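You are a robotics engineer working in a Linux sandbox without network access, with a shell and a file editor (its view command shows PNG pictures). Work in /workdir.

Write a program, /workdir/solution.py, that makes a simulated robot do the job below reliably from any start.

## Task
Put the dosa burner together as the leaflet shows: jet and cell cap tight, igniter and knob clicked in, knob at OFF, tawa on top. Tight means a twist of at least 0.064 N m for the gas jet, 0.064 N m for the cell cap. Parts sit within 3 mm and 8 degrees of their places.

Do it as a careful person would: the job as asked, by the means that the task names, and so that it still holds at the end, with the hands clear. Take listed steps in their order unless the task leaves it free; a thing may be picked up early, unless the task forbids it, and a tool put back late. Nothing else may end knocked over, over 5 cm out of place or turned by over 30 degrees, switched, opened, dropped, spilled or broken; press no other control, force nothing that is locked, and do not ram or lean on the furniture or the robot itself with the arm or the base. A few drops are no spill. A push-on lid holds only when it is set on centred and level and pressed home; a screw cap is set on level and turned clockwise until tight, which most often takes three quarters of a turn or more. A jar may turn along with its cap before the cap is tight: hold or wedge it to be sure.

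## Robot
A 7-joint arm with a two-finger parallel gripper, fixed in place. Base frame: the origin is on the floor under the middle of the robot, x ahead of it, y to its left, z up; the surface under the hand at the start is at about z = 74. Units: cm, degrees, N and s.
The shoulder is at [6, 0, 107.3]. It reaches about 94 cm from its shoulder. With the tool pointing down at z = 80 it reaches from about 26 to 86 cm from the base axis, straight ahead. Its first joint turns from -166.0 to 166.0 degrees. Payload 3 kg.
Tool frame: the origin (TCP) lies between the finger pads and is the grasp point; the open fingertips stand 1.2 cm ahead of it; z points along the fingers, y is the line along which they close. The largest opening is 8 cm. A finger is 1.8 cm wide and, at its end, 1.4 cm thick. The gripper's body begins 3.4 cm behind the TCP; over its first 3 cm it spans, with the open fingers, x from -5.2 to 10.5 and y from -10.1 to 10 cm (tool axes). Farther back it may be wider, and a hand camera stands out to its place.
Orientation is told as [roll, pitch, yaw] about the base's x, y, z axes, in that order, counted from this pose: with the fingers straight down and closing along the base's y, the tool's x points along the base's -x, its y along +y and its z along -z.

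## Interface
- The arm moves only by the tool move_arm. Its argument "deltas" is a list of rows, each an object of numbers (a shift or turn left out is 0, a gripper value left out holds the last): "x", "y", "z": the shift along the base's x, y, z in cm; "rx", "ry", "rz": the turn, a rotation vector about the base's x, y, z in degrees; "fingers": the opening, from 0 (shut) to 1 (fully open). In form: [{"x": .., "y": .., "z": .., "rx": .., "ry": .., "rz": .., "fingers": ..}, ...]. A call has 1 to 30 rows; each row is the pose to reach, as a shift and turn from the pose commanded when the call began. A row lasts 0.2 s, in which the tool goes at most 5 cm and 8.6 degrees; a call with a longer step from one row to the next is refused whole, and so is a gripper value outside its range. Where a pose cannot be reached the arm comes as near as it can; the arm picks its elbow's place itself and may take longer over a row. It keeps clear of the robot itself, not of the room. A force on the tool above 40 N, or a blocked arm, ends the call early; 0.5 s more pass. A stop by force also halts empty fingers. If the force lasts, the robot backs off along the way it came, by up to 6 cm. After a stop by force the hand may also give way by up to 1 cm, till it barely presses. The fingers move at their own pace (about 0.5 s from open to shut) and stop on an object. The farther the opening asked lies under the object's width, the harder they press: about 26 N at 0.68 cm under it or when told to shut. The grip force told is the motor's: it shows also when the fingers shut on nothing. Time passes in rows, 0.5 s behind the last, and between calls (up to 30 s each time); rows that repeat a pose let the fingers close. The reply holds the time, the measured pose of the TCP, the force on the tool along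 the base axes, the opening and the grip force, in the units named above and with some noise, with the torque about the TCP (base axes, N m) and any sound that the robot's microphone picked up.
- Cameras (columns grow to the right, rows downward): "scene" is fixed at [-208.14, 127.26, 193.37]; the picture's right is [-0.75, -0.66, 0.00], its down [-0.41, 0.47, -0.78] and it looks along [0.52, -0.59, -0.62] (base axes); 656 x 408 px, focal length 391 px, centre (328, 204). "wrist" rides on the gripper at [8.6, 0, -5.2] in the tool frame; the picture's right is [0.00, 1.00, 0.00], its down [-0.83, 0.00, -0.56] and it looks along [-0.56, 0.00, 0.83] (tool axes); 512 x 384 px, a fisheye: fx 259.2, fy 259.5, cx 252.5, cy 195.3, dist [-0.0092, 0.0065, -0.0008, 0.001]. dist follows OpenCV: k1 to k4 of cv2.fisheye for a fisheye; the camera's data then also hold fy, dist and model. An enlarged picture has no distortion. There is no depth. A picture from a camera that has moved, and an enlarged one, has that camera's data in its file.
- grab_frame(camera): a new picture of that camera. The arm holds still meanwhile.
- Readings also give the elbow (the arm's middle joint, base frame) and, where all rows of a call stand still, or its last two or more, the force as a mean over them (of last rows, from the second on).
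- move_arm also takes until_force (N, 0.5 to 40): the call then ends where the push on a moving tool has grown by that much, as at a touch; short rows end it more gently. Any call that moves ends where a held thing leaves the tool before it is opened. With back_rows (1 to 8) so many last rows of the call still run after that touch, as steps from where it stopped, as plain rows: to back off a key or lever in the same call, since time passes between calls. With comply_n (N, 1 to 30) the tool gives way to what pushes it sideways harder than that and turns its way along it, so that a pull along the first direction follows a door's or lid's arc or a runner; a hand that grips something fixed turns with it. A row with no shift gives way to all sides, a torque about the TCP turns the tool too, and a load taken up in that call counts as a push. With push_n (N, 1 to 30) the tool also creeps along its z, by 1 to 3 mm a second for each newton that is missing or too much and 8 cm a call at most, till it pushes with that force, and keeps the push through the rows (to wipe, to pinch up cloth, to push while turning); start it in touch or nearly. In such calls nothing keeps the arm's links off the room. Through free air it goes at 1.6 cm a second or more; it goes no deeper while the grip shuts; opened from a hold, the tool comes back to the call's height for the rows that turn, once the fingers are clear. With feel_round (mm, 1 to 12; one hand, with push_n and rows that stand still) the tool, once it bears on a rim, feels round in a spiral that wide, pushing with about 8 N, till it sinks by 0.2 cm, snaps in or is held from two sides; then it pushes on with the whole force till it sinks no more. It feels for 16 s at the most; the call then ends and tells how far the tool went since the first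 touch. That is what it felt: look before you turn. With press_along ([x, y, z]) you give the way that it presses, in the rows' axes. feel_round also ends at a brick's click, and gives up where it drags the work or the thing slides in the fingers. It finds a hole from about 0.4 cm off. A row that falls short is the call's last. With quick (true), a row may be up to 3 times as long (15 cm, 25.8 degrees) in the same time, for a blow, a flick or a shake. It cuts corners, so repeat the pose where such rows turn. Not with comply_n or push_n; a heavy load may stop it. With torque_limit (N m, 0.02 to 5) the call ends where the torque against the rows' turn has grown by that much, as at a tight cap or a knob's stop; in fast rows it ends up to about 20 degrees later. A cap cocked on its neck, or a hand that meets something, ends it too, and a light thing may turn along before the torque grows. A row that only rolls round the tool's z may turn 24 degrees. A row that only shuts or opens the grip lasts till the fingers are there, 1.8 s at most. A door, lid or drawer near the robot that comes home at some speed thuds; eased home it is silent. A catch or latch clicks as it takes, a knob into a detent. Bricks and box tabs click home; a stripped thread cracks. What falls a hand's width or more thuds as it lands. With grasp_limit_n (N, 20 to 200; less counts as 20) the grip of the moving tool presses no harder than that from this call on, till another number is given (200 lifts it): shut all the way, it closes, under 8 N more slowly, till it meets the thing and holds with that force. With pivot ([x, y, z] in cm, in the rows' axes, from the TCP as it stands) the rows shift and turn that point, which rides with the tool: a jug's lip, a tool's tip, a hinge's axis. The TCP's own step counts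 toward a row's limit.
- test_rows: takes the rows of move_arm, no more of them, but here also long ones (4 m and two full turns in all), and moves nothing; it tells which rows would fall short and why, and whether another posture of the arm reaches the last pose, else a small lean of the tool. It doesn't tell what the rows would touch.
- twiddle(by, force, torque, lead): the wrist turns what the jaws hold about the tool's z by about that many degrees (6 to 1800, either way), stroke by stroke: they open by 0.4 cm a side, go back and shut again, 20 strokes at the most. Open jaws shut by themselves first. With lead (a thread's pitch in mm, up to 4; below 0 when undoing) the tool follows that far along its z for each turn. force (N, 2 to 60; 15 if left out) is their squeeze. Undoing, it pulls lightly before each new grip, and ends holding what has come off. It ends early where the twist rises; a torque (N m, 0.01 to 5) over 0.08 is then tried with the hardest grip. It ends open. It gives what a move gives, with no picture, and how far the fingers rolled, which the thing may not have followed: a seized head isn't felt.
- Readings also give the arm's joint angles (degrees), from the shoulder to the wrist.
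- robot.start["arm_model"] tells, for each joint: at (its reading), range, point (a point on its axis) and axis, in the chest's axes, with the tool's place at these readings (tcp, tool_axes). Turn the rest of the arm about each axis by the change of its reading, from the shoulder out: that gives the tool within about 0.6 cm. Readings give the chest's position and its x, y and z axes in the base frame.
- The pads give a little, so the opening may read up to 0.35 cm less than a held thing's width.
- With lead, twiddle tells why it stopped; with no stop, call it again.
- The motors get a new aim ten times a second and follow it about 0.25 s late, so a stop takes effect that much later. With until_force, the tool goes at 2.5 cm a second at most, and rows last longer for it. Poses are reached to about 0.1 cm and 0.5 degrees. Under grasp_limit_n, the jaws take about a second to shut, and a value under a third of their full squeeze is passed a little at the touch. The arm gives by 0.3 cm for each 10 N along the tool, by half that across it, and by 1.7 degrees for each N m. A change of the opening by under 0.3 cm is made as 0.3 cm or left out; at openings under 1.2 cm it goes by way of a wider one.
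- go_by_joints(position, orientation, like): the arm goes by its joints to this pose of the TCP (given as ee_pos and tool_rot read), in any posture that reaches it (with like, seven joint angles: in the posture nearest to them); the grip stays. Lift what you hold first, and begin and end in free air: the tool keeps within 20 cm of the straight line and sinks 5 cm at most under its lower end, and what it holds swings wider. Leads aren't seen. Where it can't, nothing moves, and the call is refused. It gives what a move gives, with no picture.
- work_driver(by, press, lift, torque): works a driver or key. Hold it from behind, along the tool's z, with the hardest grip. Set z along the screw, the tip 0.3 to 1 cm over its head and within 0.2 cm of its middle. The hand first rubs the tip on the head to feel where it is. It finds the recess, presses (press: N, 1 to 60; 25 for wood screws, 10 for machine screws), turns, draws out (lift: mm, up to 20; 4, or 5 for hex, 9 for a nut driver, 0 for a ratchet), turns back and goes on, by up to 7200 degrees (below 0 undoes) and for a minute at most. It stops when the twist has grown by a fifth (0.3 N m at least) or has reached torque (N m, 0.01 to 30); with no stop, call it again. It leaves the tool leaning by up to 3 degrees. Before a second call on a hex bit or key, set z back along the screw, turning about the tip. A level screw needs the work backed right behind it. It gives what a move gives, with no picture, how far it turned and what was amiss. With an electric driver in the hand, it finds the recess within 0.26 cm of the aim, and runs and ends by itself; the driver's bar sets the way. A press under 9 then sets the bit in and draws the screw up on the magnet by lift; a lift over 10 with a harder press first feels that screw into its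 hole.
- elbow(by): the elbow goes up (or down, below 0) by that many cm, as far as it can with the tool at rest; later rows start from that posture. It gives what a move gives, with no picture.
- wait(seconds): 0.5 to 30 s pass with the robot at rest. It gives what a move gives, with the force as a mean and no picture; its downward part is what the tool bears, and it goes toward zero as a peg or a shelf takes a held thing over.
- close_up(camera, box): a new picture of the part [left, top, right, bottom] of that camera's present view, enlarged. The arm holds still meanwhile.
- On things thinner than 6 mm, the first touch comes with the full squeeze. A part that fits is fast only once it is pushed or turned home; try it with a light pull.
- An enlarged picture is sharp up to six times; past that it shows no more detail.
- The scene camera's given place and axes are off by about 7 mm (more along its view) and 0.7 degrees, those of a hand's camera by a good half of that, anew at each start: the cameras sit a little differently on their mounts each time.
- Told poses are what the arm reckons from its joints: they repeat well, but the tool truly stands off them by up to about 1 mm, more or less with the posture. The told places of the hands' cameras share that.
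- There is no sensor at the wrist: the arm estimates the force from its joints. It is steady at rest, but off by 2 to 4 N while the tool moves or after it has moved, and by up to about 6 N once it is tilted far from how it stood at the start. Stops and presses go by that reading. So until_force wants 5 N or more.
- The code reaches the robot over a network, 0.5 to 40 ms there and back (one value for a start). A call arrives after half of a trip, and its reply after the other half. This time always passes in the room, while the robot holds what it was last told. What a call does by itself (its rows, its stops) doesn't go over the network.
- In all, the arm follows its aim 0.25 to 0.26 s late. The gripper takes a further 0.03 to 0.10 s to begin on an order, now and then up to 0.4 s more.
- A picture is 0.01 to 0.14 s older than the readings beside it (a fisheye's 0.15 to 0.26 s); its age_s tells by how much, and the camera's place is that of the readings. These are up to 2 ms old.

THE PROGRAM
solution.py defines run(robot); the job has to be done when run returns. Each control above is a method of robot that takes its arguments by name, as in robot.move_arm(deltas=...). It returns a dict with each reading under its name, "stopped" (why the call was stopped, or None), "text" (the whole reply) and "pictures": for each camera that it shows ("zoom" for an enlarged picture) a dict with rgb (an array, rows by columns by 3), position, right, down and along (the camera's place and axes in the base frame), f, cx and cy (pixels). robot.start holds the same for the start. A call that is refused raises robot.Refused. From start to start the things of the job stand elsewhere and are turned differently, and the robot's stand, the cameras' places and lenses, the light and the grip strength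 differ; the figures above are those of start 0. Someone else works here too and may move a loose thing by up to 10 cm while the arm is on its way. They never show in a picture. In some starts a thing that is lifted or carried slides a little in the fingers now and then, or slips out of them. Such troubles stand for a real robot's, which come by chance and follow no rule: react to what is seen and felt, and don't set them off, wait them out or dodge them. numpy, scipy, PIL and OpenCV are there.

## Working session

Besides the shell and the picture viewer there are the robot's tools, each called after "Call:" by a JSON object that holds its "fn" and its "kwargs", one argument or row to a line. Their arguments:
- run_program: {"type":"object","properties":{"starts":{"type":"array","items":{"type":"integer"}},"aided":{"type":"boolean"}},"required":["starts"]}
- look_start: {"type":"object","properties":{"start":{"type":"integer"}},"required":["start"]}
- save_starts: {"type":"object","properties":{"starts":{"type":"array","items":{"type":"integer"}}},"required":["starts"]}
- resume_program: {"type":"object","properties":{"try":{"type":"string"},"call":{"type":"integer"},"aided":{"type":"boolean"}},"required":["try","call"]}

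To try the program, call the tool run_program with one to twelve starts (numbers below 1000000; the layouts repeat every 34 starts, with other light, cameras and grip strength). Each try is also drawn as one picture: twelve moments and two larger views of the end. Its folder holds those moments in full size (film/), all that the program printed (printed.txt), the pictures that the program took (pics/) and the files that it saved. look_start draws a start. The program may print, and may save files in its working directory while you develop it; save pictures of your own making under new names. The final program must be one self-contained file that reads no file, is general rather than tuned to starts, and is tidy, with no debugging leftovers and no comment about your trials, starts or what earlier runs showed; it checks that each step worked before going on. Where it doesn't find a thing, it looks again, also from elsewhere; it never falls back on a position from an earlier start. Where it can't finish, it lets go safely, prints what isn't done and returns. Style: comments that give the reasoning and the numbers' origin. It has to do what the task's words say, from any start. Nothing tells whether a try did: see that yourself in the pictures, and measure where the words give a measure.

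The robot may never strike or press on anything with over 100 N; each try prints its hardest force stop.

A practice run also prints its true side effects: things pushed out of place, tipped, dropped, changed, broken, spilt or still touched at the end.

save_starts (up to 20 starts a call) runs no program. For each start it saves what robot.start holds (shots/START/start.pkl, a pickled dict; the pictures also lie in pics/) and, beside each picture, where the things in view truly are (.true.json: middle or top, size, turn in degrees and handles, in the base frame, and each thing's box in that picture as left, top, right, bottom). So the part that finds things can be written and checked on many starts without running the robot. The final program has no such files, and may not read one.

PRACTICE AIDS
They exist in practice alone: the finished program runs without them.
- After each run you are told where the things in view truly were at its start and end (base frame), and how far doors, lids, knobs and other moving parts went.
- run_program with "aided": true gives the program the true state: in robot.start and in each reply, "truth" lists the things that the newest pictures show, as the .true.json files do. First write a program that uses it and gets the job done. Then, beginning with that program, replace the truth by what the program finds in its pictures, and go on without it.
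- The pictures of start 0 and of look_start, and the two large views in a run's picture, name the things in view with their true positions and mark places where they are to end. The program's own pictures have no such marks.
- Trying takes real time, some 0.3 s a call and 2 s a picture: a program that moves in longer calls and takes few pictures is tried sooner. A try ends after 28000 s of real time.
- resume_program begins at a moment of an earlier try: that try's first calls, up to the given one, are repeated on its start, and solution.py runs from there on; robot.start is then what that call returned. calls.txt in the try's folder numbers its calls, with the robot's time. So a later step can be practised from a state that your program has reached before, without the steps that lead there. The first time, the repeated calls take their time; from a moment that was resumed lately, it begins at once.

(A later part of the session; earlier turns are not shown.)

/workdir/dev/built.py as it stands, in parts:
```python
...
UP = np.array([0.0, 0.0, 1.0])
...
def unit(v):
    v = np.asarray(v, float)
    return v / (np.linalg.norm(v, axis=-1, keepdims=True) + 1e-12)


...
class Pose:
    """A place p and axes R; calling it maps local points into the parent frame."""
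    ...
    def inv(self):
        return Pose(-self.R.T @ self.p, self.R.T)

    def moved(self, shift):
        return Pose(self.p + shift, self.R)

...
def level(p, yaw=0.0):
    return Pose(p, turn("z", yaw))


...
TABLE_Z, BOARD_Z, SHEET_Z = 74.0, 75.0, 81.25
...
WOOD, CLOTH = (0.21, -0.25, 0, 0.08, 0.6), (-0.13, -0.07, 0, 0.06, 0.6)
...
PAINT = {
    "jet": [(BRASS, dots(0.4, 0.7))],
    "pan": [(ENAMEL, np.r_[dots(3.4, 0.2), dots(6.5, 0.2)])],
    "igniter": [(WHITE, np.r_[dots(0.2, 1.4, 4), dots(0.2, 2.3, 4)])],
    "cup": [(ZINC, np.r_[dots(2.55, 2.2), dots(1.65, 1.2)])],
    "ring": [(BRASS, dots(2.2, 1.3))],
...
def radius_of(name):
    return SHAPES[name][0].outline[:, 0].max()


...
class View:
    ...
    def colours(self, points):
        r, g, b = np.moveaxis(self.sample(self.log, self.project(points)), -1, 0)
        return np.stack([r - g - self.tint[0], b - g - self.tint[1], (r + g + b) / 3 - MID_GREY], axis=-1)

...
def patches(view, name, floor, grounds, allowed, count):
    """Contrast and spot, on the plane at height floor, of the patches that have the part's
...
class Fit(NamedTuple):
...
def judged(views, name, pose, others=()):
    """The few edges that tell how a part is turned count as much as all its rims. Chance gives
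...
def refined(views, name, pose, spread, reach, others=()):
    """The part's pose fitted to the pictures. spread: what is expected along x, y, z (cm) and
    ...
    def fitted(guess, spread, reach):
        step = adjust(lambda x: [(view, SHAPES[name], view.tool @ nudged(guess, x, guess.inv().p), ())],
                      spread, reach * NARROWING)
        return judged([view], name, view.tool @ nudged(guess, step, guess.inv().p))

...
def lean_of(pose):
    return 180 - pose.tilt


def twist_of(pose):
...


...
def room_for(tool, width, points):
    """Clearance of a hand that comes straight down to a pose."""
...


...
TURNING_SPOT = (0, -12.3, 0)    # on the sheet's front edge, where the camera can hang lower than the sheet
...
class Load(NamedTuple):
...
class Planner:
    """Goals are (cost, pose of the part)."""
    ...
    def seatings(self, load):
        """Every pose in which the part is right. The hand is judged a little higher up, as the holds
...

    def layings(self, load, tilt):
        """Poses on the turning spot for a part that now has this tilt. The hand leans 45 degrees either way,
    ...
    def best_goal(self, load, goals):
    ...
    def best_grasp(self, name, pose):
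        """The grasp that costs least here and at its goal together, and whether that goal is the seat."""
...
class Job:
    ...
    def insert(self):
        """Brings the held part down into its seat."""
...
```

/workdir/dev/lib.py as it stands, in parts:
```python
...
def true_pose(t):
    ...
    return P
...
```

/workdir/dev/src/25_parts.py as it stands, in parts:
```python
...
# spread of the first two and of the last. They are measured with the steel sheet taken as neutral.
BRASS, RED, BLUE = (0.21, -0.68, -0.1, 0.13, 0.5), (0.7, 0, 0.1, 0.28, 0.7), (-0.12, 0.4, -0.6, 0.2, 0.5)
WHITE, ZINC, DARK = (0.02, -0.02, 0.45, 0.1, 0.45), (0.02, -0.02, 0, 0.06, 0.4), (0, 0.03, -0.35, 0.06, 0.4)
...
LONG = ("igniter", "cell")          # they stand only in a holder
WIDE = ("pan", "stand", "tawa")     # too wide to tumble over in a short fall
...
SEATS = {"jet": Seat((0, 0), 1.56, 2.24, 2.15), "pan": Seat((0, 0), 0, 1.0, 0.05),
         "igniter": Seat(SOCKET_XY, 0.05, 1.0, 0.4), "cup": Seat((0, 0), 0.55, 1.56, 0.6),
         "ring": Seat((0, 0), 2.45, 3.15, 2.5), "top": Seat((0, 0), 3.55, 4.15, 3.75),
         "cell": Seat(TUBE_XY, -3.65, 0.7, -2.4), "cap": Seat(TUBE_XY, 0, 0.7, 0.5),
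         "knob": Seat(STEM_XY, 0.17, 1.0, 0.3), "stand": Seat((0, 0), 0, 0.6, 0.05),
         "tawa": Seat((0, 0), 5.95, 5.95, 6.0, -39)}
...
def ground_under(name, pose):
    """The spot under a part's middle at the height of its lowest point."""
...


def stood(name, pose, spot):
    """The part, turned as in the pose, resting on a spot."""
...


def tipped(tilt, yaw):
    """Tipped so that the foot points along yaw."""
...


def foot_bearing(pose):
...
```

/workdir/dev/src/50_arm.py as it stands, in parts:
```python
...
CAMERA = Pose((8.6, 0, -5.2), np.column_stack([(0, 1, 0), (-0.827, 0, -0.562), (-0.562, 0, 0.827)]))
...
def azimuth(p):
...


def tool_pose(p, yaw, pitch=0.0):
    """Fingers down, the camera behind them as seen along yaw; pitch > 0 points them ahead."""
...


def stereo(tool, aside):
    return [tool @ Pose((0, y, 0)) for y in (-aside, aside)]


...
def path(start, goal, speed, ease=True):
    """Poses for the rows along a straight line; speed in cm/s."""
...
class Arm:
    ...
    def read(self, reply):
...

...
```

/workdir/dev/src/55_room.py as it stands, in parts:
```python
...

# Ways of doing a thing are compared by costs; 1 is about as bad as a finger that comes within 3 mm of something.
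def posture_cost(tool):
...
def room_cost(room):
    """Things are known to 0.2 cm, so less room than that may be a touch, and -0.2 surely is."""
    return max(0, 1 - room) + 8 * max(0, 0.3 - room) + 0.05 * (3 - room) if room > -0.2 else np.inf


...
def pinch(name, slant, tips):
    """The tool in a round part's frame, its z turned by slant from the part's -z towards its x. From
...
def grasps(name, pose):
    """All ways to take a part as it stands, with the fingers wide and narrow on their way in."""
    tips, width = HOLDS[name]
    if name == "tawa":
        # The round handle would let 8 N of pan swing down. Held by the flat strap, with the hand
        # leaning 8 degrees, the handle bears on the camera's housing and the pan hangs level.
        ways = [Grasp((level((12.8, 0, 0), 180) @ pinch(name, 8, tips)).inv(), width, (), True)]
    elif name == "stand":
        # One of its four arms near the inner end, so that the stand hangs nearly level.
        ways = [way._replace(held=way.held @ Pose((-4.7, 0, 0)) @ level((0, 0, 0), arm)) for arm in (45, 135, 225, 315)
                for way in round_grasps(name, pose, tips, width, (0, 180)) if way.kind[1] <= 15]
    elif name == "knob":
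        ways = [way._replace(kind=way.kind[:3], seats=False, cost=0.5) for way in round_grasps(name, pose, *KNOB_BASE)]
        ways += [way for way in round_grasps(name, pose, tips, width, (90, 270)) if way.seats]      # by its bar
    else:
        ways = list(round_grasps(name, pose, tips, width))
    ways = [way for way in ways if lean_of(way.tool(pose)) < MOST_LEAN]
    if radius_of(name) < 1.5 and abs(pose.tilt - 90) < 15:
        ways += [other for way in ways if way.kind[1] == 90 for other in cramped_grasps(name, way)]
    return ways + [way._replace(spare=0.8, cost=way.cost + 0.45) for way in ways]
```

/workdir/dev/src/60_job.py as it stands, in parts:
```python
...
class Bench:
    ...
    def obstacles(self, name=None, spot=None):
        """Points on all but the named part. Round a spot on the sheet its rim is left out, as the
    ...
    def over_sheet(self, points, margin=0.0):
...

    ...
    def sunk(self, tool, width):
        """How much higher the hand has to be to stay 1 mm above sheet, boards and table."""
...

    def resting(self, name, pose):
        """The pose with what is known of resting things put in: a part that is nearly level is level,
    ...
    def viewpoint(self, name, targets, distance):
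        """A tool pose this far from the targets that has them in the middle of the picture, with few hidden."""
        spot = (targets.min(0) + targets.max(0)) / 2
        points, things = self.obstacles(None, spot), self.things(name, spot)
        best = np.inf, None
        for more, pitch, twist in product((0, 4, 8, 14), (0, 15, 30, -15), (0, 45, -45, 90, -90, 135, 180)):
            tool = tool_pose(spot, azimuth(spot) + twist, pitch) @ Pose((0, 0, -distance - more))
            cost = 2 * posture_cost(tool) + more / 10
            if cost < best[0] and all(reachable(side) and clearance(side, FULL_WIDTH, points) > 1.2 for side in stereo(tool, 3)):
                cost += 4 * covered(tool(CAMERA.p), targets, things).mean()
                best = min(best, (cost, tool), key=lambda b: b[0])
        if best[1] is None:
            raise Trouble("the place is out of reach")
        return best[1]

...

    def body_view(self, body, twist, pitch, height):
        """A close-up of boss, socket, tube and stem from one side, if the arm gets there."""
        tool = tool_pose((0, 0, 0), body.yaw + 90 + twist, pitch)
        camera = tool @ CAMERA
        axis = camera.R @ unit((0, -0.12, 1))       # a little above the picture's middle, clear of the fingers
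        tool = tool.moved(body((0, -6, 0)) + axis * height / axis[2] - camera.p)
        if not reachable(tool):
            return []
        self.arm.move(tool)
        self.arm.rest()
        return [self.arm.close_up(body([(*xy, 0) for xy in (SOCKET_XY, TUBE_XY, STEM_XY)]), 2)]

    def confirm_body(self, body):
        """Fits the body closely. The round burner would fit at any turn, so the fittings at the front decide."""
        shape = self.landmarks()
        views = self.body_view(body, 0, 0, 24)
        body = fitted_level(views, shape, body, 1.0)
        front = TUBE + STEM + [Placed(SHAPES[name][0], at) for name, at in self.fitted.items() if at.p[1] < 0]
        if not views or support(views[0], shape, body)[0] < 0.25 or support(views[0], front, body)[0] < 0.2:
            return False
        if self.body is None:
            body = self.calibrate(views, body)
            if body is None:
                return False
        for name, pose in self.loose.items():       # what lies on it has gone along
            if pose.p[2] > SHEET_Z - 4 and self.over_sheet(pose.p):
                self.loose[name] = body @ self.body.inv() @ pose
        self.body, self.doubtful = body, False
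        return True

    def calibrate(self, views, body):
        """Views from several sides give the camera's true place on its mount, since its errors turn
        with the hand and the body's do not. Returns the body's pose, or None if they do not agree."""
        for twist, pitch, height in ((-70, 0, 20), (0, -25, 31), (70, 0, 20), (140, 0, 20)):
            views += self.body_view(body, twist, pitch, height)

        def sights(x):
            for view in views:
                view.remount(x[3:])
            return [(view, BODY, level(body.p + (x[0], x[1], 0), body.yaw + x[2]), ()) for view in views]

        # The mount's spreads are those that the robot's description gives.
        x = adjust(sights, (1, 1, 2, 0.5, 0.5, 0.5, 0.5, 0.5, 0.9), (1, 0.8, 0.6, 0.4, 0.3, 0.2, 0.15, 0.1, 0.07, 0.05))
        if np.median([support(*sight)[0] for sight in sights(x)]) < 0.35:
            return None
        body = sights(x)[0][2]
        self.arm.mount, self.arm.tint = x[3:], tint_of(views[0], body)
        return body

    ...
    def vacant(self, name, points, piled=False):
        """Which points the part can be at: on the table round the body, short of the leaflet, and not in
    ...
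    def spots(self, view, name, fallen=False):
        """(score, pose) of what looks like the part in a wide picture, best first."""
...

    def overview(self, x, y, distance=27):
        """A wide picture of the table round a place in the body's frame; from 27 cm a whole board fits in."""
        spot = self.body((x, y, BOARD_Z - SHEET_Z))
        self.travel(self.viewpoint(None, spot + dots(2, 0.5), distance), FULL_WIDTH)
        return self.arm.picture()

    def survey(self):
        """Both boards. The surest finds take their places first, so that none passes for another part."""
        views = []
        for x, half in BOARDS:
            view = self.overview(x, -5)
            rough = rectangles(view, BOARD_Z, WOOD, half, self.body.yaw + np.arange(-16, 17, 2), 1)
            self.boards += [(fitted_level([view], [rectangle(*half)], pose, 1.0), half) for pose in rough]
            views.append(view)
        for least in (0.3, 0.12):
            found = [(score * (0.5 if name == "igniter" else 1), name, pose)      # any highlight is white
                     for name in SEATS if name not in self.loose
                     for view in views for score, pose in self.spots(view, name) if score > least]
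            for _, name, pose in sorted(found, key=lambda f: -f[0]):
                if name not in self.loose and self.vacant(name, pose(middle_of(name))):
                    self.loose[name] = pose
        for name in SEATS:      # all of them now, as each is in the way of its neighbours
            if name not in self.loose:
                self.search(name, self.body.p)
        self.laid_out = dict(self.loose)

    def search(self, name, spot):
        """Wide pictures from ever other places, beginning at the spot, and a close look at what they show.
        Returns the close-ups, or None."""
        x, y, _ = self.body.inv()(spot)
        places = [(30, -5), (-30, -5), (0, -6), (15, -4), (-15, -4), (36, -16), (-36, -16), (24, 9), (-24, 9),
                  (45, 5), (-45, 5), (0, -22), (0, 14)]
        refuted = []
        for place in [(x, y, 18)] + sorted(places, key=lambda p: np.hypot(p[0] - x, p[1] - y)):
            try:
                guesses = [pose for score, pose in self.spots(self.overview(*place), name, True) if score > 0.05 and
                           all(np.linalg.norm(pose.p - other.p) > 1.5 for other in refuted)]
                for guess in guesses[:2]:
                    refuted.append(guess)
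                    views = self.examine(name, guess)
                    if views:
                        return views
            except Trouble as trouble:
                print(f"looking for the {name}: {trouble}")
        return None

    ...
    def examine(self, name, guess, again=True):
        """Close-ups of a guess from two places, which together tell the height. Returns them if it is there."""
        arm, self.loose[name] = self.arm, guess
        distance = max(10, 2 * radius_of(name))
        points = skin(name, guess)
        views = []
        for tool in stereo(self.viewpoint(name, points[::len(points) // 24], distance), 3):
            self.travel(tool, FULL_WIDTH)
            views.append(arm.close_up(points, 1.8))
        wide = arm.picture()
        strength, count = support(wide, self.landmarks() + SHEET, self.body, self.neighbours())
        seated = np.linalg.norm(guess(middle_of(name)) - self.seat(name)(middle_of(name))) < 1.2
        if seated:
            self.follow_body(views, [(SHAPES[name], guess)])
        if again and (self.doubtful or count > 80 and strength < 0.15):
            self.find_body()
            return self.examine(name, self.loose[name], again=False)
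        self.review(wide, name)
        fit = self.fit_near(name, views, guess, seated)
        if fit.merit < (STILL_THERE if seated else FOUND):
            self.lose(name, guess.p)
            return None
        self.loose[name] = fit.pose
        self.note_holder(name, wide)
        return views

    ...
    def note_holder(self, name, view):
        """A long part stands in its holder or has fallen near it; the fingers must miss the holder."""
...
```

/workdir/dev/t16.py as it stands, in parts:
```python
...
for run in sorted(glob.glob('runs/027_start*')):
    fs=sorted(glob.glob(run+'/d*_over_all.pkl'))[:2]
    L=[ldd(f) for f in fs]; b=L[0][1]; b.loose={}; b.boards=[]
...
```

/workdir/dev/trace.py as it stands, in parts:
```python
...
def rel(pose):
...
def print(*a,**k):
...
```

View /workdir/dev/m.png

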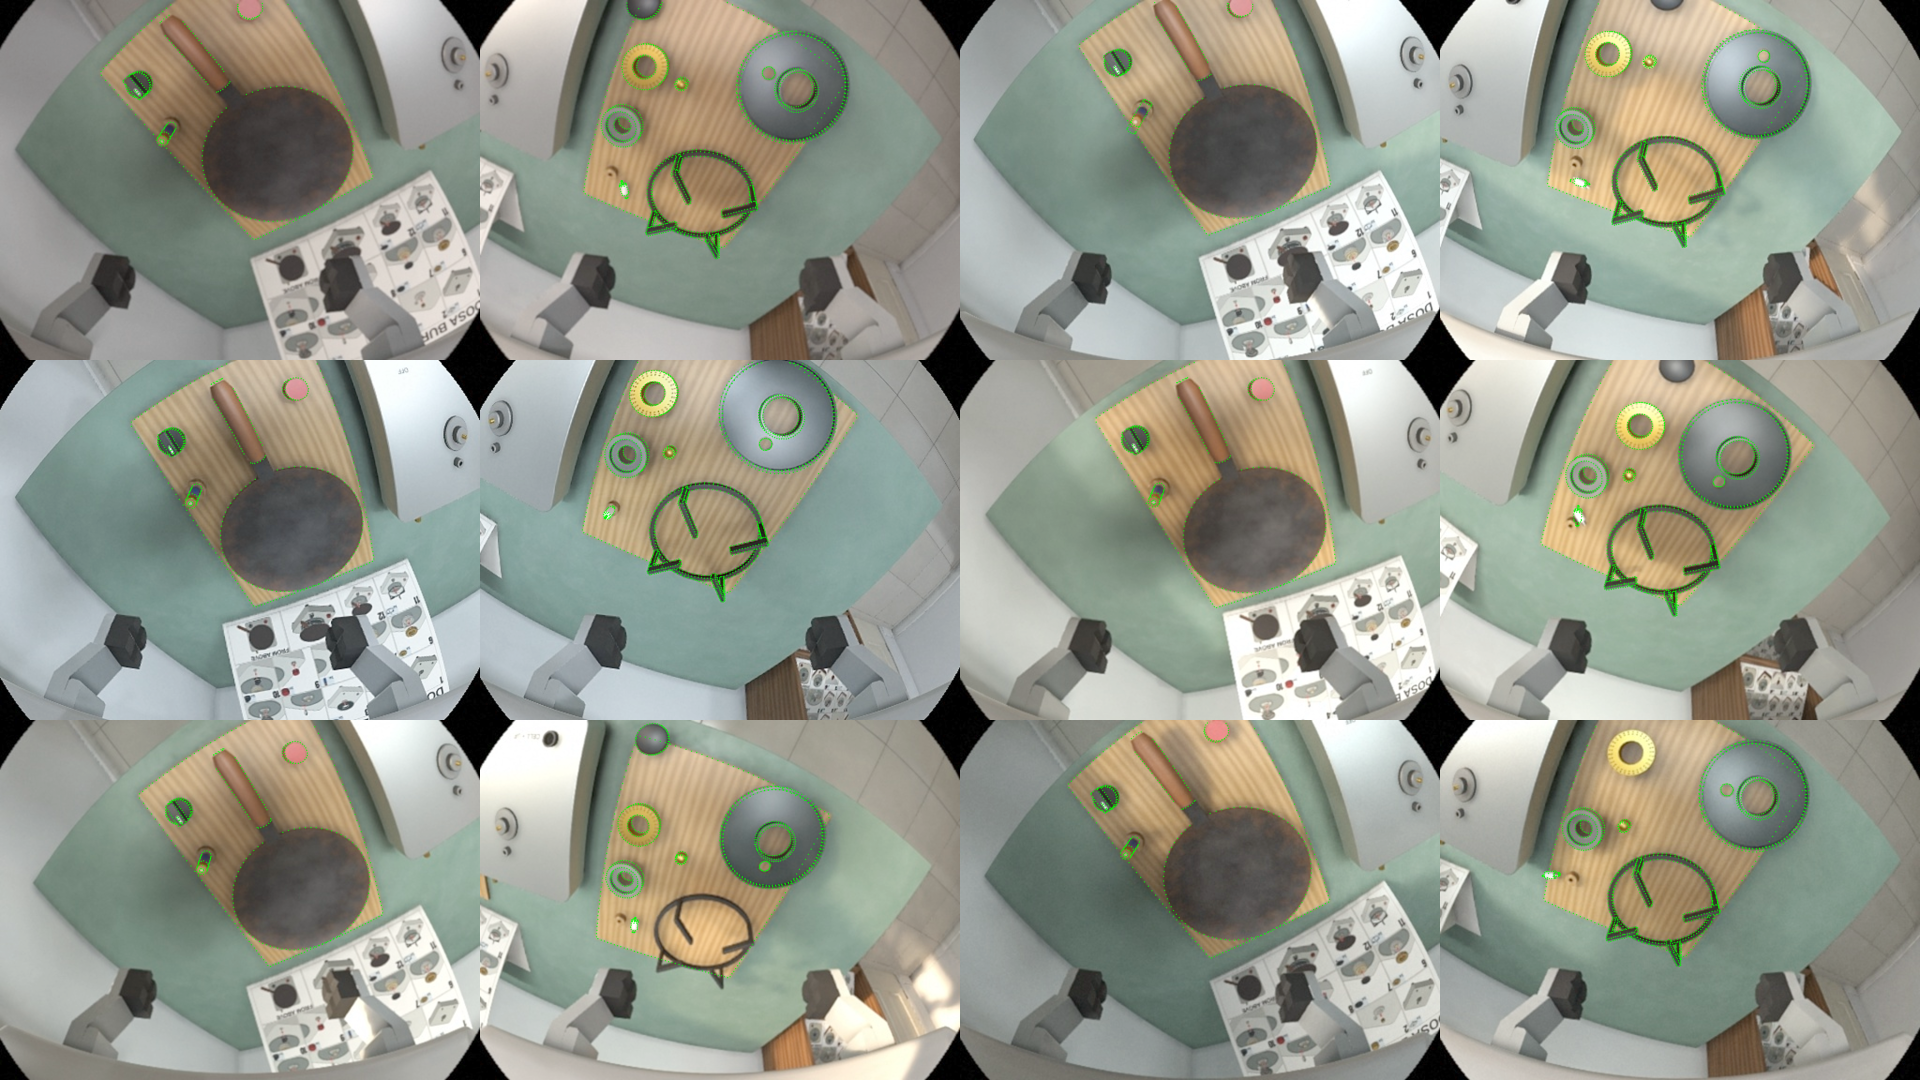

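```bash
cd /workdir; python3 - <<'EOF'
p='/workdir/dev/src/50_arm.py'; s=open(p).read()
s=s.replace('''def stereo(tool, aside):''','''def aimed_at(spot, yaw, pitch, distance):
    """The tool pose at which the camera has a spot a little above the picture's middle, clear of the fingers."""
    return tool_pose(spot, yaw, pitch) @ Pose(-CAMERA(distance * unit((0, -0.12, 1))))


def stereo(tool, aside):''')
open(p,'w').write(s)
p='/workdir/dev/src/60_job.py'; s=open(p).read()
s=s.replace('''            tool = tool_pose(spot, azimuth(spot) + twist, pitch) @ Pose((0, 0, -distance - more))
''','''            tool = aimed_at(spot, azimuth(spot) + twist, pitch, distance + more)
''')
s=s.replace('"""A tool pose this far from the targets that has them in the middle of the picture, with few hidden."""','"""A tool pose from which the camera sees the targets from about this far, with few of them hidden."""')
s=s.replace('''    def body_view(self, body, twist, pitch, height):''','''    def body_view(self, body, twist, pitch, distance):''')
s=s.replace('''        tool = tool_pose((0, 0, 0), body.yaw + 90 + twist, pitch)
        camera = tool @ CAMERA
        axis = camera.R @ unit((0, -0.12, 1))       # a little above the picture's middle, clear of the fingers
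        tool = tool.moved(body((0, -6, 0)) + axis * height / axis[2] - camera.p)
''','''        tool = aimed_at(body((0, -6, 0)), body.yaw + 90 + twist, pitch, distance)
''')
s=s.replace('self.body_view(body, 0, 0, 24)','self.body_view(body, 0, 0, 27)')
s=s.replace('''        for twist, pitch, height in ((-70, 0, 20), (0, -25, 31), (70, 0, 20), (140, 0, 20)):
            views += self.body_view(body, twist, pitch, height)''','''        for way in ((-70, 0, 22.5), (0, -25, 31), (70, 0, 22.5), (140, 0, 22.5)):
            views += self.body_view(body, *way)''')
s=s.replace('def overview(self, x, y, distance=27):','def overview(self, x, y, distance=36):').replace('from 27 cm a whole','from 36 cm a whole')
s=s.replace('[(x, y, 18)]','[(x, y, 26)]').replace('distance = max(10, 2 * radius_of(name))','distance = max(17, 8 + 2 * radius_of(name))')
s=s.replace('view = self.overview(x, -5)','view = self.overview(x, -4)')
open(p,'w').write(s)
EOF
cat > dev/t17.py <<'EOF'
import sys,time; sys.path.insert(0,'dev'); from lib import *
for run,name in (('runs/027_start5','stand'),('runs/027_start8','ring'),('runs/027_start0','stand'),('runs/027_start0','ring')):
    f=sorted(glob.glob(run+'/d*_over_all.pkl'))[1]
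    vs,b,d=ldd(f); b.loose={}; v=vs[0]; T=ld(f.replace('over_all','truth')); P=true_pose(T[name])
    print(run,name,rel(b,P),'true merit',judged(vs,name,refined(vs,name,P,(.3,.3,.1,0,0,3),.4))[:2], np.median(v.colours(P(PAINT[name][0][1])),axis=0))
    print([(round(float(c),2),b.body.inv()(s).round(1)) for c,s in patches(v,name,BOARD_Z,(WOOD,CLOTH),lambda g:b.vacant(name,g)&~b.over_sheet(g,-1.5),4)])
    for s,p in b.spots(v,name): print('  ',round(s,2),rel(b,p))
EOF
python3 dev/t17.py
```

```text
runs/027_start5 stand [-34.1   14.74  -6.25] tilt 0.0 yaw -3.3 true merit (0.30990270816513144, 6.030228385769098) [ 0.104 -0.091 -0.595]
[(0.07, array([-34.3,  14.8,  -6.2])), (0.03, array([-37.1,  -6.4,  -6.2])), (0.03, array([-47.2,  20.4,  -6.2]))]
   0.08 [-34.09  14.67  -6.32] tilt 0.0 yaw 88.2
   0.01 [-38.29  -6.21  -6.27] tilt 0.0 yaw 111.7
   0.01 [-46.64  20.97  -7.27] tilt 0.0 yaw 44.6
runs/027_start8 ring [-20.5  -10.77  -6.25] tilt 0.0 yaw 112.0 true merit (0.3700673568162601, 3.680499040920894) [ 0.079 -0.566  0.451]
[(0.07, array([-20.5, -10.7,  -6.2])), (0.04, array([-19.2,  -7.1,  -6.2])), (0.04, array([-26. ,  -2.7,  -6.2])), (0.04, array([-22.4,  -3.7,  -6.2]))]
   0.1 [-20.42 -10.93  -6.33] tilt 0.0 yaw 46.0
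   0.02 [-20.05  -6.67  -6.24] tilt 0.0 yaw 46.0
   0.02 [-26.12  -1.28  -6.26] tilt 0.0 yaw 46.0
   0.01 [-22.78  -2.6   -6.26] tilt 0.0 yaw 46.0
runs/027_start0 stand [-35.05  10.72  -6.25] tilt 0.0 yaw -1.2 true merit (0.445297134213631, 8.954426660991754) [ 0.077 -0.056 -0.787]
[(0.22, array([-35.2,  10.7,  -6.2])), (0.06, array([-48.6,  15.3,  -6.2])), (0.05, array([-24.9,  14.9,  -6.2])), (0.03, array([-23.5,  -1. ,  -6.2]))]
   0.21 [-35.15  10.7   -6.32] tilt 0.0 yaw 90.3
   0.02 [-48.67  16.1   -7.26] tilt 0.0 yaw 92.6
   0.02 [-24.19  13.81  -6.22] tilt 0.0 yaw 115.4
   0.01 [-23.88  -0.29  -6.26] tilt 0.0 yaw 85.4
runs/027_start0 ring [-20.04  -5.52  -6.25] tilt 0.0 yaw -1.2 true merit (0.6347361874694077, 6.154519493993829) [ 0.212 -0.666  0.093]
[(0.37, array([-20.2,  -5.4,  -6.2])), (0.1, array([-23.8,  -3.6,  -6.2])), (0.08, array([-23.8,  -6.8,  -6.2])), (0.06, array([-20.9,  -1.5,  -6.2]))]
   0.39 [-20.07  -5.47  -6.32] tilt 0.0 yaw 44.8
   0.04 [-22.12  -3.56  -6.25] tilt 0.0 yaw 44.8
   0.04 [-22.69  -6.04  -6.25] tilt 0.0 yaw 44.8
   0.04 [-19.68  -0.97  -6.25] tilt 0.0 yaw 44.8
```

```bash
cd /workdir; sed -i 's/for least in (0.3, 0.12):/for least in (0.3, 0.075):/' dev/src/60_job.py; sed -i 's/BRASS, RED, BLUE = (0.21, -0.68, -0.1, 0.13, 0.5)/BRASS, RED, BLUE = (0.18, -0.65, 0.05, 0.13, 0.5)/' dev/src/25_parts.py
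cat > dev/t18.py <<'EOF'
import sys,time; sys.path.insert(0,'dev'); from lib import *
run=sys.argv[1]
fs=sorted(glob.glob(run+'/d*_over_all.pkl'))[:2]
L=[ldd(f) for f in fs]; b=L[0][1]; b.loose={}; b.boards=[]
it=iter([l[0][0] for l in L]); b.overview=lambda *a: next(it); b.search=lambda *a:None
b.survey()
T={}
for f in fs: T.update(ld(f.replace('over_all','truth')))
for k in SEATS:
    if k not in b.loose: b.loose[k]=true_pose(T[k]) if k in T else b.body@Pose((-18,-17,-6.25))
for k in LONG: b.note_holder(k,L[k=='igniter'][0][0])
def play(name,pose,tag):
    pl=Planner(b); out=[]
    for step in range(5):
        t=time.time()
        try: g,seat=pl.best_grasp(name,pose)
        except Trouble as e: out.append('FAIL'); break
        tool=g.tool(pose); load=Load(name,g.held,g.width)
        c,goal=pl.best_goal(load,pl.seatings(load) if seat else pl.layings(load,pose.tilt)); gt=goal@g.held.inv()
        out.append(f'[{g.kind[1]}{"s" if g.skew else ""}{"e" if len(g.kind)==5 else ""} tw{twist_of(tool):.0f} l{lean_of(tool):.0f} r{room_for(tool,g.opening,b.obstacles(name,pose.p)):.1f} k{b.sunk(tool,g.opening):.1f}> {"SEAT" if seat else round(goal.tilt)} tw{twist_of(gt):.0f} l{lean_of(gt):.0f} c{c:.1f} {time.time()-t:.0f}s]')
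        if seat: break
        rest=round(goal.tilt/90-.1)*90; pl.turns.append((name,round(pose.tilt/90),rest//90))
        pose=stood(name,tipped(rest,foot_bearing(goal)),b.body(TURNING_SPOT))
    print(name,tag,*out,flush=True)
rng=np.random.default_rng(int(sys.argv[2]) if sys.argv[2:] else 0)
for name in SEATS:
    pose=b.resting(name,b.loose[name]); play(name,pose,'asis')
    if name not in WIDE and len(sys.argv)>2:
        s=np.sign(b.body.inv()(pose.p)[0])
        for tag,spot in (('board',ground_under(name,pose)*(1,1,0)+UP*75),('gap',b.body((s*(12.6+radius_of(name)),-8,-7.25))),('sheet',b.body((s*9.5,-3,0)))):
            for tilt in (0,90,180):
                if (tilt!=90 and name in LONG) or (tilt==0 and tag=='board'): continue
                play(name,stood(name,tipped(tilt,rng.uniform(0,360)),spot),f'{tag}{tilt}')
    b.fitted[name]=level((*SEATS[name].xy,SEATS[name].home),SEATS[name].yaw); del b.loose[name]
EOF
python3 dev/t18.py runs/027_start11 & python3 dev/t18.py runs/027_start3 > /tmp/o3; wait; cat /tmp/o3
```

```text
jet asis [15 tw-93 l15 r0.9 k0.0> 0 tw0 l15 c2.3 1s] [0 tw-1 l0 r2.7 k0.0> SEAT tw-2 l0 c0.1 0s]
pan asis [0 tw-3 l0 r3.0 k0.0> SEAT tw27 l0 c0.1 0s]
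igniter asis [0 tw-78 l0 r0.3 k0.0> SEAT tw-4 l0 c0.1 0s]
cup asis [0 tw-86 l0 r0.5 k0.0> SEAT tw-3 l0 c0.1 0s]
ring asis [15 tw44 l15 r1.1 k0.0> SEAT tw3 l15 c0.7 0s]
top asis [0 tw-98 l0 r0.9 k0.0> SEAT tw-2 l0 c0.4 0s]
cell asis [0 tw-2 l0 r2.2 k0.0> SEAT tw-0 l0 c0.2 0s]
cap asis [0 tw113 l0 r1.1 k0.0> SEAT tw-0 l0 c0.1 0s]
knob asis [0 tw35 l0 r0.9 k0.0> SEAT tw6 l0 c0.1 0s]
stand asis [0 tw20 l0 r3.0 k0.0> SEAT tw46 l0 c0.2 0s]
jet asis [0 tw73 l0 r0.1 k0.0> SEAT tw-3 l0 c0.1 1s]
pan asis [0 tw-2 l0 r3.0 k0.0> SEAT tw33 l0 c0.2 0s]
igniter asis [105 tw-3 l15 r0.1 k0.0> 90 tw16 l15 c3.2 0s] [45 tw16 l45 r1.5 k0.0> SEAT tw-18 l45 c1.1 0s]
cup asis [0 tw-85 l0 r1.3 k0.0> SEAT tw-1 l0 c0.1 0s]
ring asis [0 tw14 l0 r1.9 k0.0> SEAT tw-1 l0 c0.4 0s]
top asis [0 tw21 l0 r2.6 k0.0> SEAT tw4 l0 c0.4 0s]
cell asis [0 tw1 l0 r2.2 k0.0> SEAT tw-1 l0 c0.2 0s]
cap asis [0 tw110 l0 r1.1 k0.0> SEAT tw1 l0 c0.1 0s]
knob asis [0 tw35 l0 r1.0 k0.0> SEAT tw4 l0 c0.1 0s]
stand asis [0 tw17 l0 r3.0 k0.0> SEAT tw44 l0 c0.2 0s]Traceback (most recent call last):
  File "/workdir/dev/t18.py", line 27, in <module>
    pose=b.resting(name,b.loose[name]); play(name,pose,'asis')
                                        ~~~~^^^^^^^^^^^^^^^^^^
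  File "/workdir/dev/t18.py", line 20, in play
    out.append(f'[{g.kind[1]}{"s" if g.skew else ""}{"e" if len(g.kind)==5 else ""} tw{twist_of(tool):.0f} l{lean_of(tool):.0f} r{room_for(tool,g.opening,b.obstacles(name,pose.p)):.1f} k{b.sunk(tool,g.opening):.1f}> {"SEAT" if seat else round(goal.tilt)} tw{twist_of(gt):.0f} l{lean_of(gt):.0f} c{c:.1f} {time.time()-t:.0f}s]')
                   ~~~~~~^^^
IndexError: tuple index out of range
Traceback (most recent call last):
  File "/workdir/dev/t18.py", line 27, in <module>
    pose=b.resting(name,b.loose[name]); play(name,pose,'asis')
                                        ~~~~^^^^^^^^^^^^^^^^^^
  File "/workdir/dev/t18.py", line 20, in play
    out.append(f'[{g.kind[1]}{"s" if g.skew else ""}{"e" if len(g.kind)==5 else ""} tw{twist_of(tool):.0f} l{lean_of(tool):.0f} r{room_for(tool,g.opening,b.obstacles(name,pose.p)):.1f} k{b.sunk(tool,g.opening):.1f}> {"SEAT" if seat else round(goal.tilt)} tw{twist_of(gt):.0f} l{lean_of(gt):.0f} c{c:.1f} {time.time()-t:.0f}s]')
                   ~~~~~~^^^
IndexError: tuple index out of range
```

```bash
cd /workdir; python3 - <<'EOF'
p='/workdir/dev/src/55_room.py'; s=open(p).read()
s=s.replace('pinch(name, 8, tips)).inv(), width, (), True)]','pinch(name, 8, tips)).inv(), width, (width, 8), True)]')
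s=s.replace('8 * max(0, 0.3 - room)','12 * max(0, 0.35 - room)').replace('comes within 3 mm of something','comes within 3.5 mm of something')
open(p,'w').write(s)
EOF
python3 dev/t18.py runs/027_start11 1 > /tmp/o11 & python3 dev/t18.py runs/027_start3 2 > /tmp/o3; wait; cat /tmp/o3; grep -n FAIL /tmp/o11
```

```text
jet asis [15 tw81 l15 r0.4 k0.0> 0 tw-0 l15 c2.3 1s] [0 tw1 l0 r2.6 k0.0> SEAT tw4 l0 c0.1 0s]
jet board90 [90s tw36 l0 r-0.2 k0.0> 90 tw16 l0 c2.8 0s] [45 tw16 l45 r1.4 k0.0> 0 tw-0 l45 c3.0 1s] [0 tw1 l0 r2.6 k0.0> SEAT tw4 l0 c0.1 0s]
jet board180 [165 tw90 l15 r0.4 k0.0> 180 tw-0 l15 c3.8 1s] [135 tw-3 l45 r2.2 k0.0> 90 tw16 l45 c3.9 0s] [90 tw16 l0 r1.9 k0.0> 90 tw16 l0 c2.9 0s] [45 tw16 l45 r1.4 k0.0> 0 tw-0 l45 c3.0 1s] [0 tw1 l0 r2.6 k0.0> SEAT tw4 l0 c0.1 0s]
jet gap0 FAIL
jet gap90 FAIL
jet gap180 FAIL
jet sheet0 [0 tw3 l0 r2.6 k0.0> SEAT tw4 l0 c0.1 0s]
jet sheet90 [90 tw11 l0 r2.4 k0.0> 90 tw16 l0 c2.9 0s] [45 tw16 l45 r1.4 k0.0> 0 tw-0 l45 c3.0 1s] [0 tw1 l0 r2.6 k0.0> SEAT tw4 l0 c0.1 0s]
jet sheet180 [180 tw0 l0 r2.5 k0.0> 180 tw-0 l0 c3.5 0s] [135 tw-0 l45 r2.1 k0.0> 90 tw16 l45 c3.9 0s] [90 tw16 l0 r1.9 k0.0> 90 tw16 l0 c2.9 0s] [45 tw16 l45 r1.4 k0.0> 0 tw-0 l45 c3.0 1s] [0 tw1 l0 r2.6 k0.0> SEAT tw4 l0 c0.1 0s]
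pan asis [0 tw-2 l0 r3.0 k0.0> SEAT tw33 l0 c0.2 0s]
igniter asis [105 tw-3 l15 r0.1 k0.0> 90 tw16 l15 c3.2 0s] [45 tw16 l45 r1.5 k0.0> SEAT tw-18 l45 c1.1 0s]
igniter board90 [90s tw11 l0 r-0.1 k0.0> 90 tw16 l0 c2.9 0s] [45 tw16 l45 r1.5 k0.0> SEAT tw-18 l45 c1.1 0s]
igniter gap90 FAIL
igniter sheet90 [90s tw121 l0 r0.5 k0.0> 90 tw16 l0 c2.9 0s] [45 tw16 l45 r1.5 k0.0> SEAT tw-18 l45 c1.1 0s]
cup asis [0 tw-85 l0 r1.3 k0.0> SEAT tw-1 l0 c0.1 0s]
cup board90 [90 tw-12 l0 r0.3 k0.0> 90 tw16 l0 c2.8 0s] [45 tw17 l45 r1.7 k0.0> 0 tw-0 l45 c3.1 1s] [0 tw1 l0 r1.3 k0.0> SEAT tw4 l0 c0.1 0s]
cup board180 [180 tw-90 l0 r1.0 k0.0> 180 tw16 l0 c3.6 0s] [135 tw16 l45 r1.2 k0.0> 90 tw16 l45 c3.8 0s] [90 tw16 l0 r2.0 k0.0> 90 tw16 l0 c2.8 0s] [45 tw17 l45 r1.7 k0.0> 0 tw-0 l45 c3.1 1s] [0 tw1 l0 r1.3 k0.0> SEAT tw4 l0 c0.1 0s]
cup gap0 [15 tw64 l15 r0.6 k0.0> SEAT tw4 l15 c0.4 0s]
cup gap90 [135 tw87 l45 r-0.0 k0.0> 90 tw16 l45 c3.8 0s] [45 tw17 l45 r1.7 k0.0> 0 tw-0 l45 c3.1 1s] [0 tw1 l0 r1.3 k0.0> SEAT tw4 l0 c0.1 0s]
cup gap180 FAIL
cup sheet0 [0 tw-1 l0 r1.1 k0.0> SEAT tw4 l0 c0.1 0s]
cup sheet90 [90 tw9 l0 r1.5 k0.0> 90 tw16 l0 c2.8 0s] [45 tw15 l45 r1.2 k0.0> 0 tw0 l45 c3.1 0s] [0 tw3 l0 r1.3 k0.0> SEAT tw4 l0 c0.1 0s]
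cup sheet180 [180 tw84 l0 r0.9 k0.0> 180 tw16 l0 c3.6 1s] [135 tw16 l45 r1.2 k0.0> 90 tw16 l45 c3.8 0s] [90 tw16 l0 r2.0 k0.0> 90 tw16 l0 c2.8 0s] [45 tw17 l45 r1.7 k0.0> 0 tw-0 l45 c3.1 1s] [0 tw1 l0 r1.3 k0.0> SEAT tw4 l0 c0.1 0s]
ring asis [0 tw14 l0 r1.9 k0.0> SEAT tw-1 l0 c0.4 0s]
ring board90 [90 tw-4 l0 r1.2 k0.0> 90 tw16 l0 c2.8 0s] [45 tw16 l45 r1.8 k0.0> 15 tw-0 l30 c3.3 1s] [0 tw15 l0 r1.1 k0.0> SEAT tw4 l0 c0.4 0s]
ring board180 [180 tw16 l0 r1.9 k0.0> 180 tw16 l0 c3.6 0s] [135 tw151 l45 r1.1 k0.0> 90 tw16 l45 c3.8 0s] [90 tw16 l0 r1.7 k0.0> 90 tw16 l0 c2.8 0s] [60 tw16 l30 r1.8 k0.0> 15 tw-0 l45 c3.6 1s] [0 tw15 l0 r1.1 k0.0> SEAT tw4 l0 c0.4 0s]
ring gap0 FAIL
ring gap90 [75 tw76 l15 r1.1 k0.0> 90 tw16 l15 c3.2 0s] [60 tw16 l30 r1.8 k0.0> 15 tw-0 l45 c3.6 1s] [0 tw15 l0 r1.1 k0.0> SEAT tw4 l0 c0.4 0s]
ring gap180 FAIL
ring sheet0 [0 tw80 l0 r1.1 k0.0> SEAT tw4 l0 c0.4 0s]
ring sheet90 [90 tw-85 l0 r2.1 k0.0> 90 tw16 l0 c2.8 1s] [45 tw16 l45 r1.8 k0.0> 15 tw-0 l30 c3.3 1s] [0 tw15 l0 r1.1 k0.0> SEAT tw4 l0 c0.4 0s]
ring sheet180 [180 tw82 l0 r1.1 k0.0> 180 tw16 l0 c3.6 1s] [135 tw151 l45 r1.1 k0.0> 90 tw16 l45 c3.8 1s] [90 tw16 l0 r1.7 k0.0> 90 tw16 l0 c2.8 0s] [60 tw16 l30 r1.8 k0.0> 15 tw-0 l45 c3.6 1s] [0 tw15 l0 r1.1 k0.0> SEAT tw4 l0 c0.4 0s]
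top asis [0 tw21 l0 r2.6 k0.0> SEAT tw4 l0 c0.4 0s]
top board90 [90 tw-6 l0 r0.9 k0.0> 90 tw16 l0 c2.8 0s] [75 tw16 l15 r1.9 k0.0> 30 tw0 l45 c4.1 0s] [0 tw-0 l0 r1.6 k0.0> SEAT tw4 l0 c0.4 0s]
top board180 [180 tw23 l0 r2.8 k0.0> 180 tw-0 l0 c3.6 0s] [135 tw150 l45 r1.4 k0.0> 90 tw16 l45 c3.8 0s] [90 tw16 l0 r1.9 k0.0> 90 tw16 l0 c2.8 0s] [75 tw16 l15 r1.9 k0.0> 30 tw0 l45 c4.1 0s] [0 tw-0 l0 r1.6 k0.0> SEAT tw4 l0 c0.4 0s]
top gap0 [30 tw71 l30 r0.8 k0.0> SEAT tw4 l30 c1.1 0s]
top gap90 FAIL
top gap180 [135 tw67 l45 r2.0 k0.1> 90 tw16 l45 c3.8 0s] [90 tw16 l0 r1.9 k0.0> 90 tw16 l0 c2.8 0s] [75 tw16 l15 r1.9 k0.0> 30 tw0 l45 c4.1 0s] [0 tw-0 l0 r1.6 k0.0> SEAT tw4 l0 c0.4 0s]
top sheet0 [0 tw-75 l0 r1.1 k0.0> SEAT tw4 l0 c0.4 0s]
top sheet90 [90 tw69 l0 r0.8 k0.0> 90 tw16 l0 c2.8 0s] [75 tw16 l15 r1.9 k0.0> 30 tw0 l45 c4.1 0s] [0 tw-0 l0 r1.6 k0.0> SEAT tw4 l0 c0.4 0s]
top sheet180 [180 tw85 l0 r1.1 k0.0> 180 tw-0 l0 c3.6 1s] [135 tw150 l45 r1.4 k0.0> 90 tw16 l45 c3.8 0s] [90 tw16 l0 r1.9 k0.0> 90 tw16 l0 c2.8 0s] [75 tw16 l15 r1.9 k0.0> 30 tw0 l45 c4.1 0s] [0 tw-0 l0 r1.6 k0.0> SEAT tw4 l0 c0.4 0s]
cell asis [0 tw1 l0 r2.2 k0.0> SEAT tw-1 l0 c0.2 0s]
cell board90 [90s tw111 l0 r0.5 k0.0> 90 tw16 l0 c2.9 0s] [45 tw17 l45 r1.1 k0.0> SEAT tw-6 l45 c1.2 0s]
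cell gap90 FAIL
cell sheet90 [1.33e tw86 l0 r0.9 k0.0> 90 tw-72 l15 c7.3 0s] [45 tw19 l45 r1.0 k0.0> SEAT tw-6 l45 c1.2 0s]
cap asis [0 tw110 l0 r1.1 k0.0> SEAT tw1 l0 c0.1 0s]
cap board90 [90 tw105 l0 r1.1 k0.0> 90 tw16 l0 c2.8 0s] [75 tw16 l15 r2.0 k0.0> 30 tw-0 l45 c4.0 0s] [0 tw-0 l0 r2.2 k0.0> SEAT tw1 l0 c0.1 0s]
cap board180 [180 tw117 l0 r1.0 k0.0> 180 tw-0 l0 c3.5 0s] [135 tw135 l45 r1.0 k0.0> 90 tw16 l45 c3.9 0s] [90 tw16 l0 r2.0 k0.0> 90 tw16 l0 c2.8 0s] [75 tw16 l15 r2.0 k0.0> 30 tw-0 l45 c4.0 0s] [0 tw-0 l0 r2.2 k0.0> SEAT tw1 l0 c0.1 0s]
cap gap0 [45 tw-78 l45 r0.9 k0.1> 15 tw-0 l30 c3.2 0s] [0 tw-0 l0 r2.2 k0.0> SEAT tw1 l0 c0.1 0s]
cap gap90 FAIL
cap gap180 [135 tw-78 l45 r0.7 k0.3> 90 tw16 l45 c3.9 0s] [90 tw16 l0 r2.0 k0.0> 90 tw16 l0 c2.8 0s] [75 tw16 l15 r2.0 k0.0> 30 tw-0 l45 c4.0 0s] [0 tw-0 l0 r2.2 k0.0> SEAT tw1 l0 c0.1 0s]
cap sheet0 [0 tw67 l0 r1.1 k0.0> SEAT tw1 l0 c0.1 0s]
cap sheet90 [90s tw56 l0 r0.5 k0.0> 90 tw16 l0 c2.8 0s] [75 tw16 l15 r2.0 k0.0> 30 tw-0 l45 c4.0 0s] [0 tw-0 l0 r2.2 k0.0> SEAT tw1 l0 c0.1 0s]
cap sheet180 [180 tw70 l0 r1.2 k0.0> 180 tw-0 l0 c3.5 1s] [135 tw135 l45 r1.0 k0.0> 90 tw16 l45 c3.9 0s] [90 tw16 l0 r2.0 k0.0> 90 tw16 l0 c2.8 0s] [75 tw16 l15 r2.0 k0.0> 30 tw-0 l45 c4.0 0s] [0 tw-0 l0 r2.2 k0.0> SEAT tw1 l0 c0.1 0s]
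knob asis [0 tw35 l0 r1.0 k0.0> SEAT tw4 l0 c0.1 0s]
knob board90 [90 tw-0 l0 r1.7 k0.0> 90 tw16 l0 c2.9 0s] [90 tw16 l0 r1.4 k0.0> 45 tw-0 l45 c4.6 1s] [0 tw-90 l0 r0.8 k0.0> SEAT tw4 l0 c0.1 0s]
knob board180 [180 tw-6 l0 r2.6 k0.0> 180 tw-0 l0 c3.6 0s] [135 tw-97 l45 r1.3 k0.0> 90 tw16 l45 c3.9 0s] [90 tw16 l0 r1.4 k0.0> 90 tw16 l0 c2.9 0s] [90 tw16 l0 r1.4 k0.0> 45 tw-0 l45 c4.6 1s] [0 tw-90 l0 r0.8 k0.0> SEAT tw4 l0 c0.1 0s]
knob gap0 [30 tw-85 l30 r1.0 k0.0> SEAT tw184 l30 c1.1 0s]
knob gap90 FAIL
knob gap180 [165 tw-79 l15 r0.6 k0.0> 180 tw0 l15 c3.9 0s] [135 tw-95 l45 r1.2 k0.0> 90 tw16 l45 c3.9 0s] [90 tw16 l0 r1.4 k0.0> 90 tw16 l0 c2.9 0s] [90 tw16 l0 r1.4 k0.0> 45 tw-0 l45 c4.6 1s] [0 tw-90 l0 r0.8 k0.0> SEAT tw4 l0 c0.1 0s]
knob sheet0 [0 tw37 l0 r0.5 k0.0> SEAT tw184 l0 c0.5 0s]
knob sheet90 [90 tw-74 l0 r0.3 k0.0> 90 tw16 l0 c2.9 0s] [45 tw16 l45 r1.3 k0.0> 15 tw0 l30 c3.3 1s] [0 tw90 l0 r0.8 k0.0> SEAT tw4 l0 c0.1 0s]
knob sheet180 [180 tw1 l0 r1.1 k0.0> 180 tw-0 l0 c3.6 0s] [135 tw-97 l45 r1.3 k0.0> 90 tw16 l45 c3.9 0s] [90 tw16 l0 r1.4 k0.0> 90 tw16 l0 c2.9 0s] [90 tw16 l0 r1.4 k0.0> 45 tw-0 l45 c4.6 1s] [0 tw-90 l0 r0.8 k0.0> SEAT tw4 l0 c0.1 0s]
stand asis [0 tw17 l0 r3.0 k0.0> SEAT tw44 l0 c0.2 0s]
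tawa asis [8 tw23 l8 r3.0 k0.0> SEAT tw58 l8 c0.3 0s]
4:jet gap0 FAIL
5:jet gap90 FAIL
6:jet gap180 FAIL
12:igniter board90 FAIL
13:igniter gap90 FAIL
19:cup gap90 FAIL
20:cup gap180 FAIL
27:ring gap0 FAIL
28:ring gap90 FAIL
29:ring gap180 FAIL
36:top gap0 FAIL
37:top gap90 FAIL
38:top gap180 FAIL
44:cell gap90 FAIL
50:cap gap90 FAIL
59:knob gap90 FAIL
```

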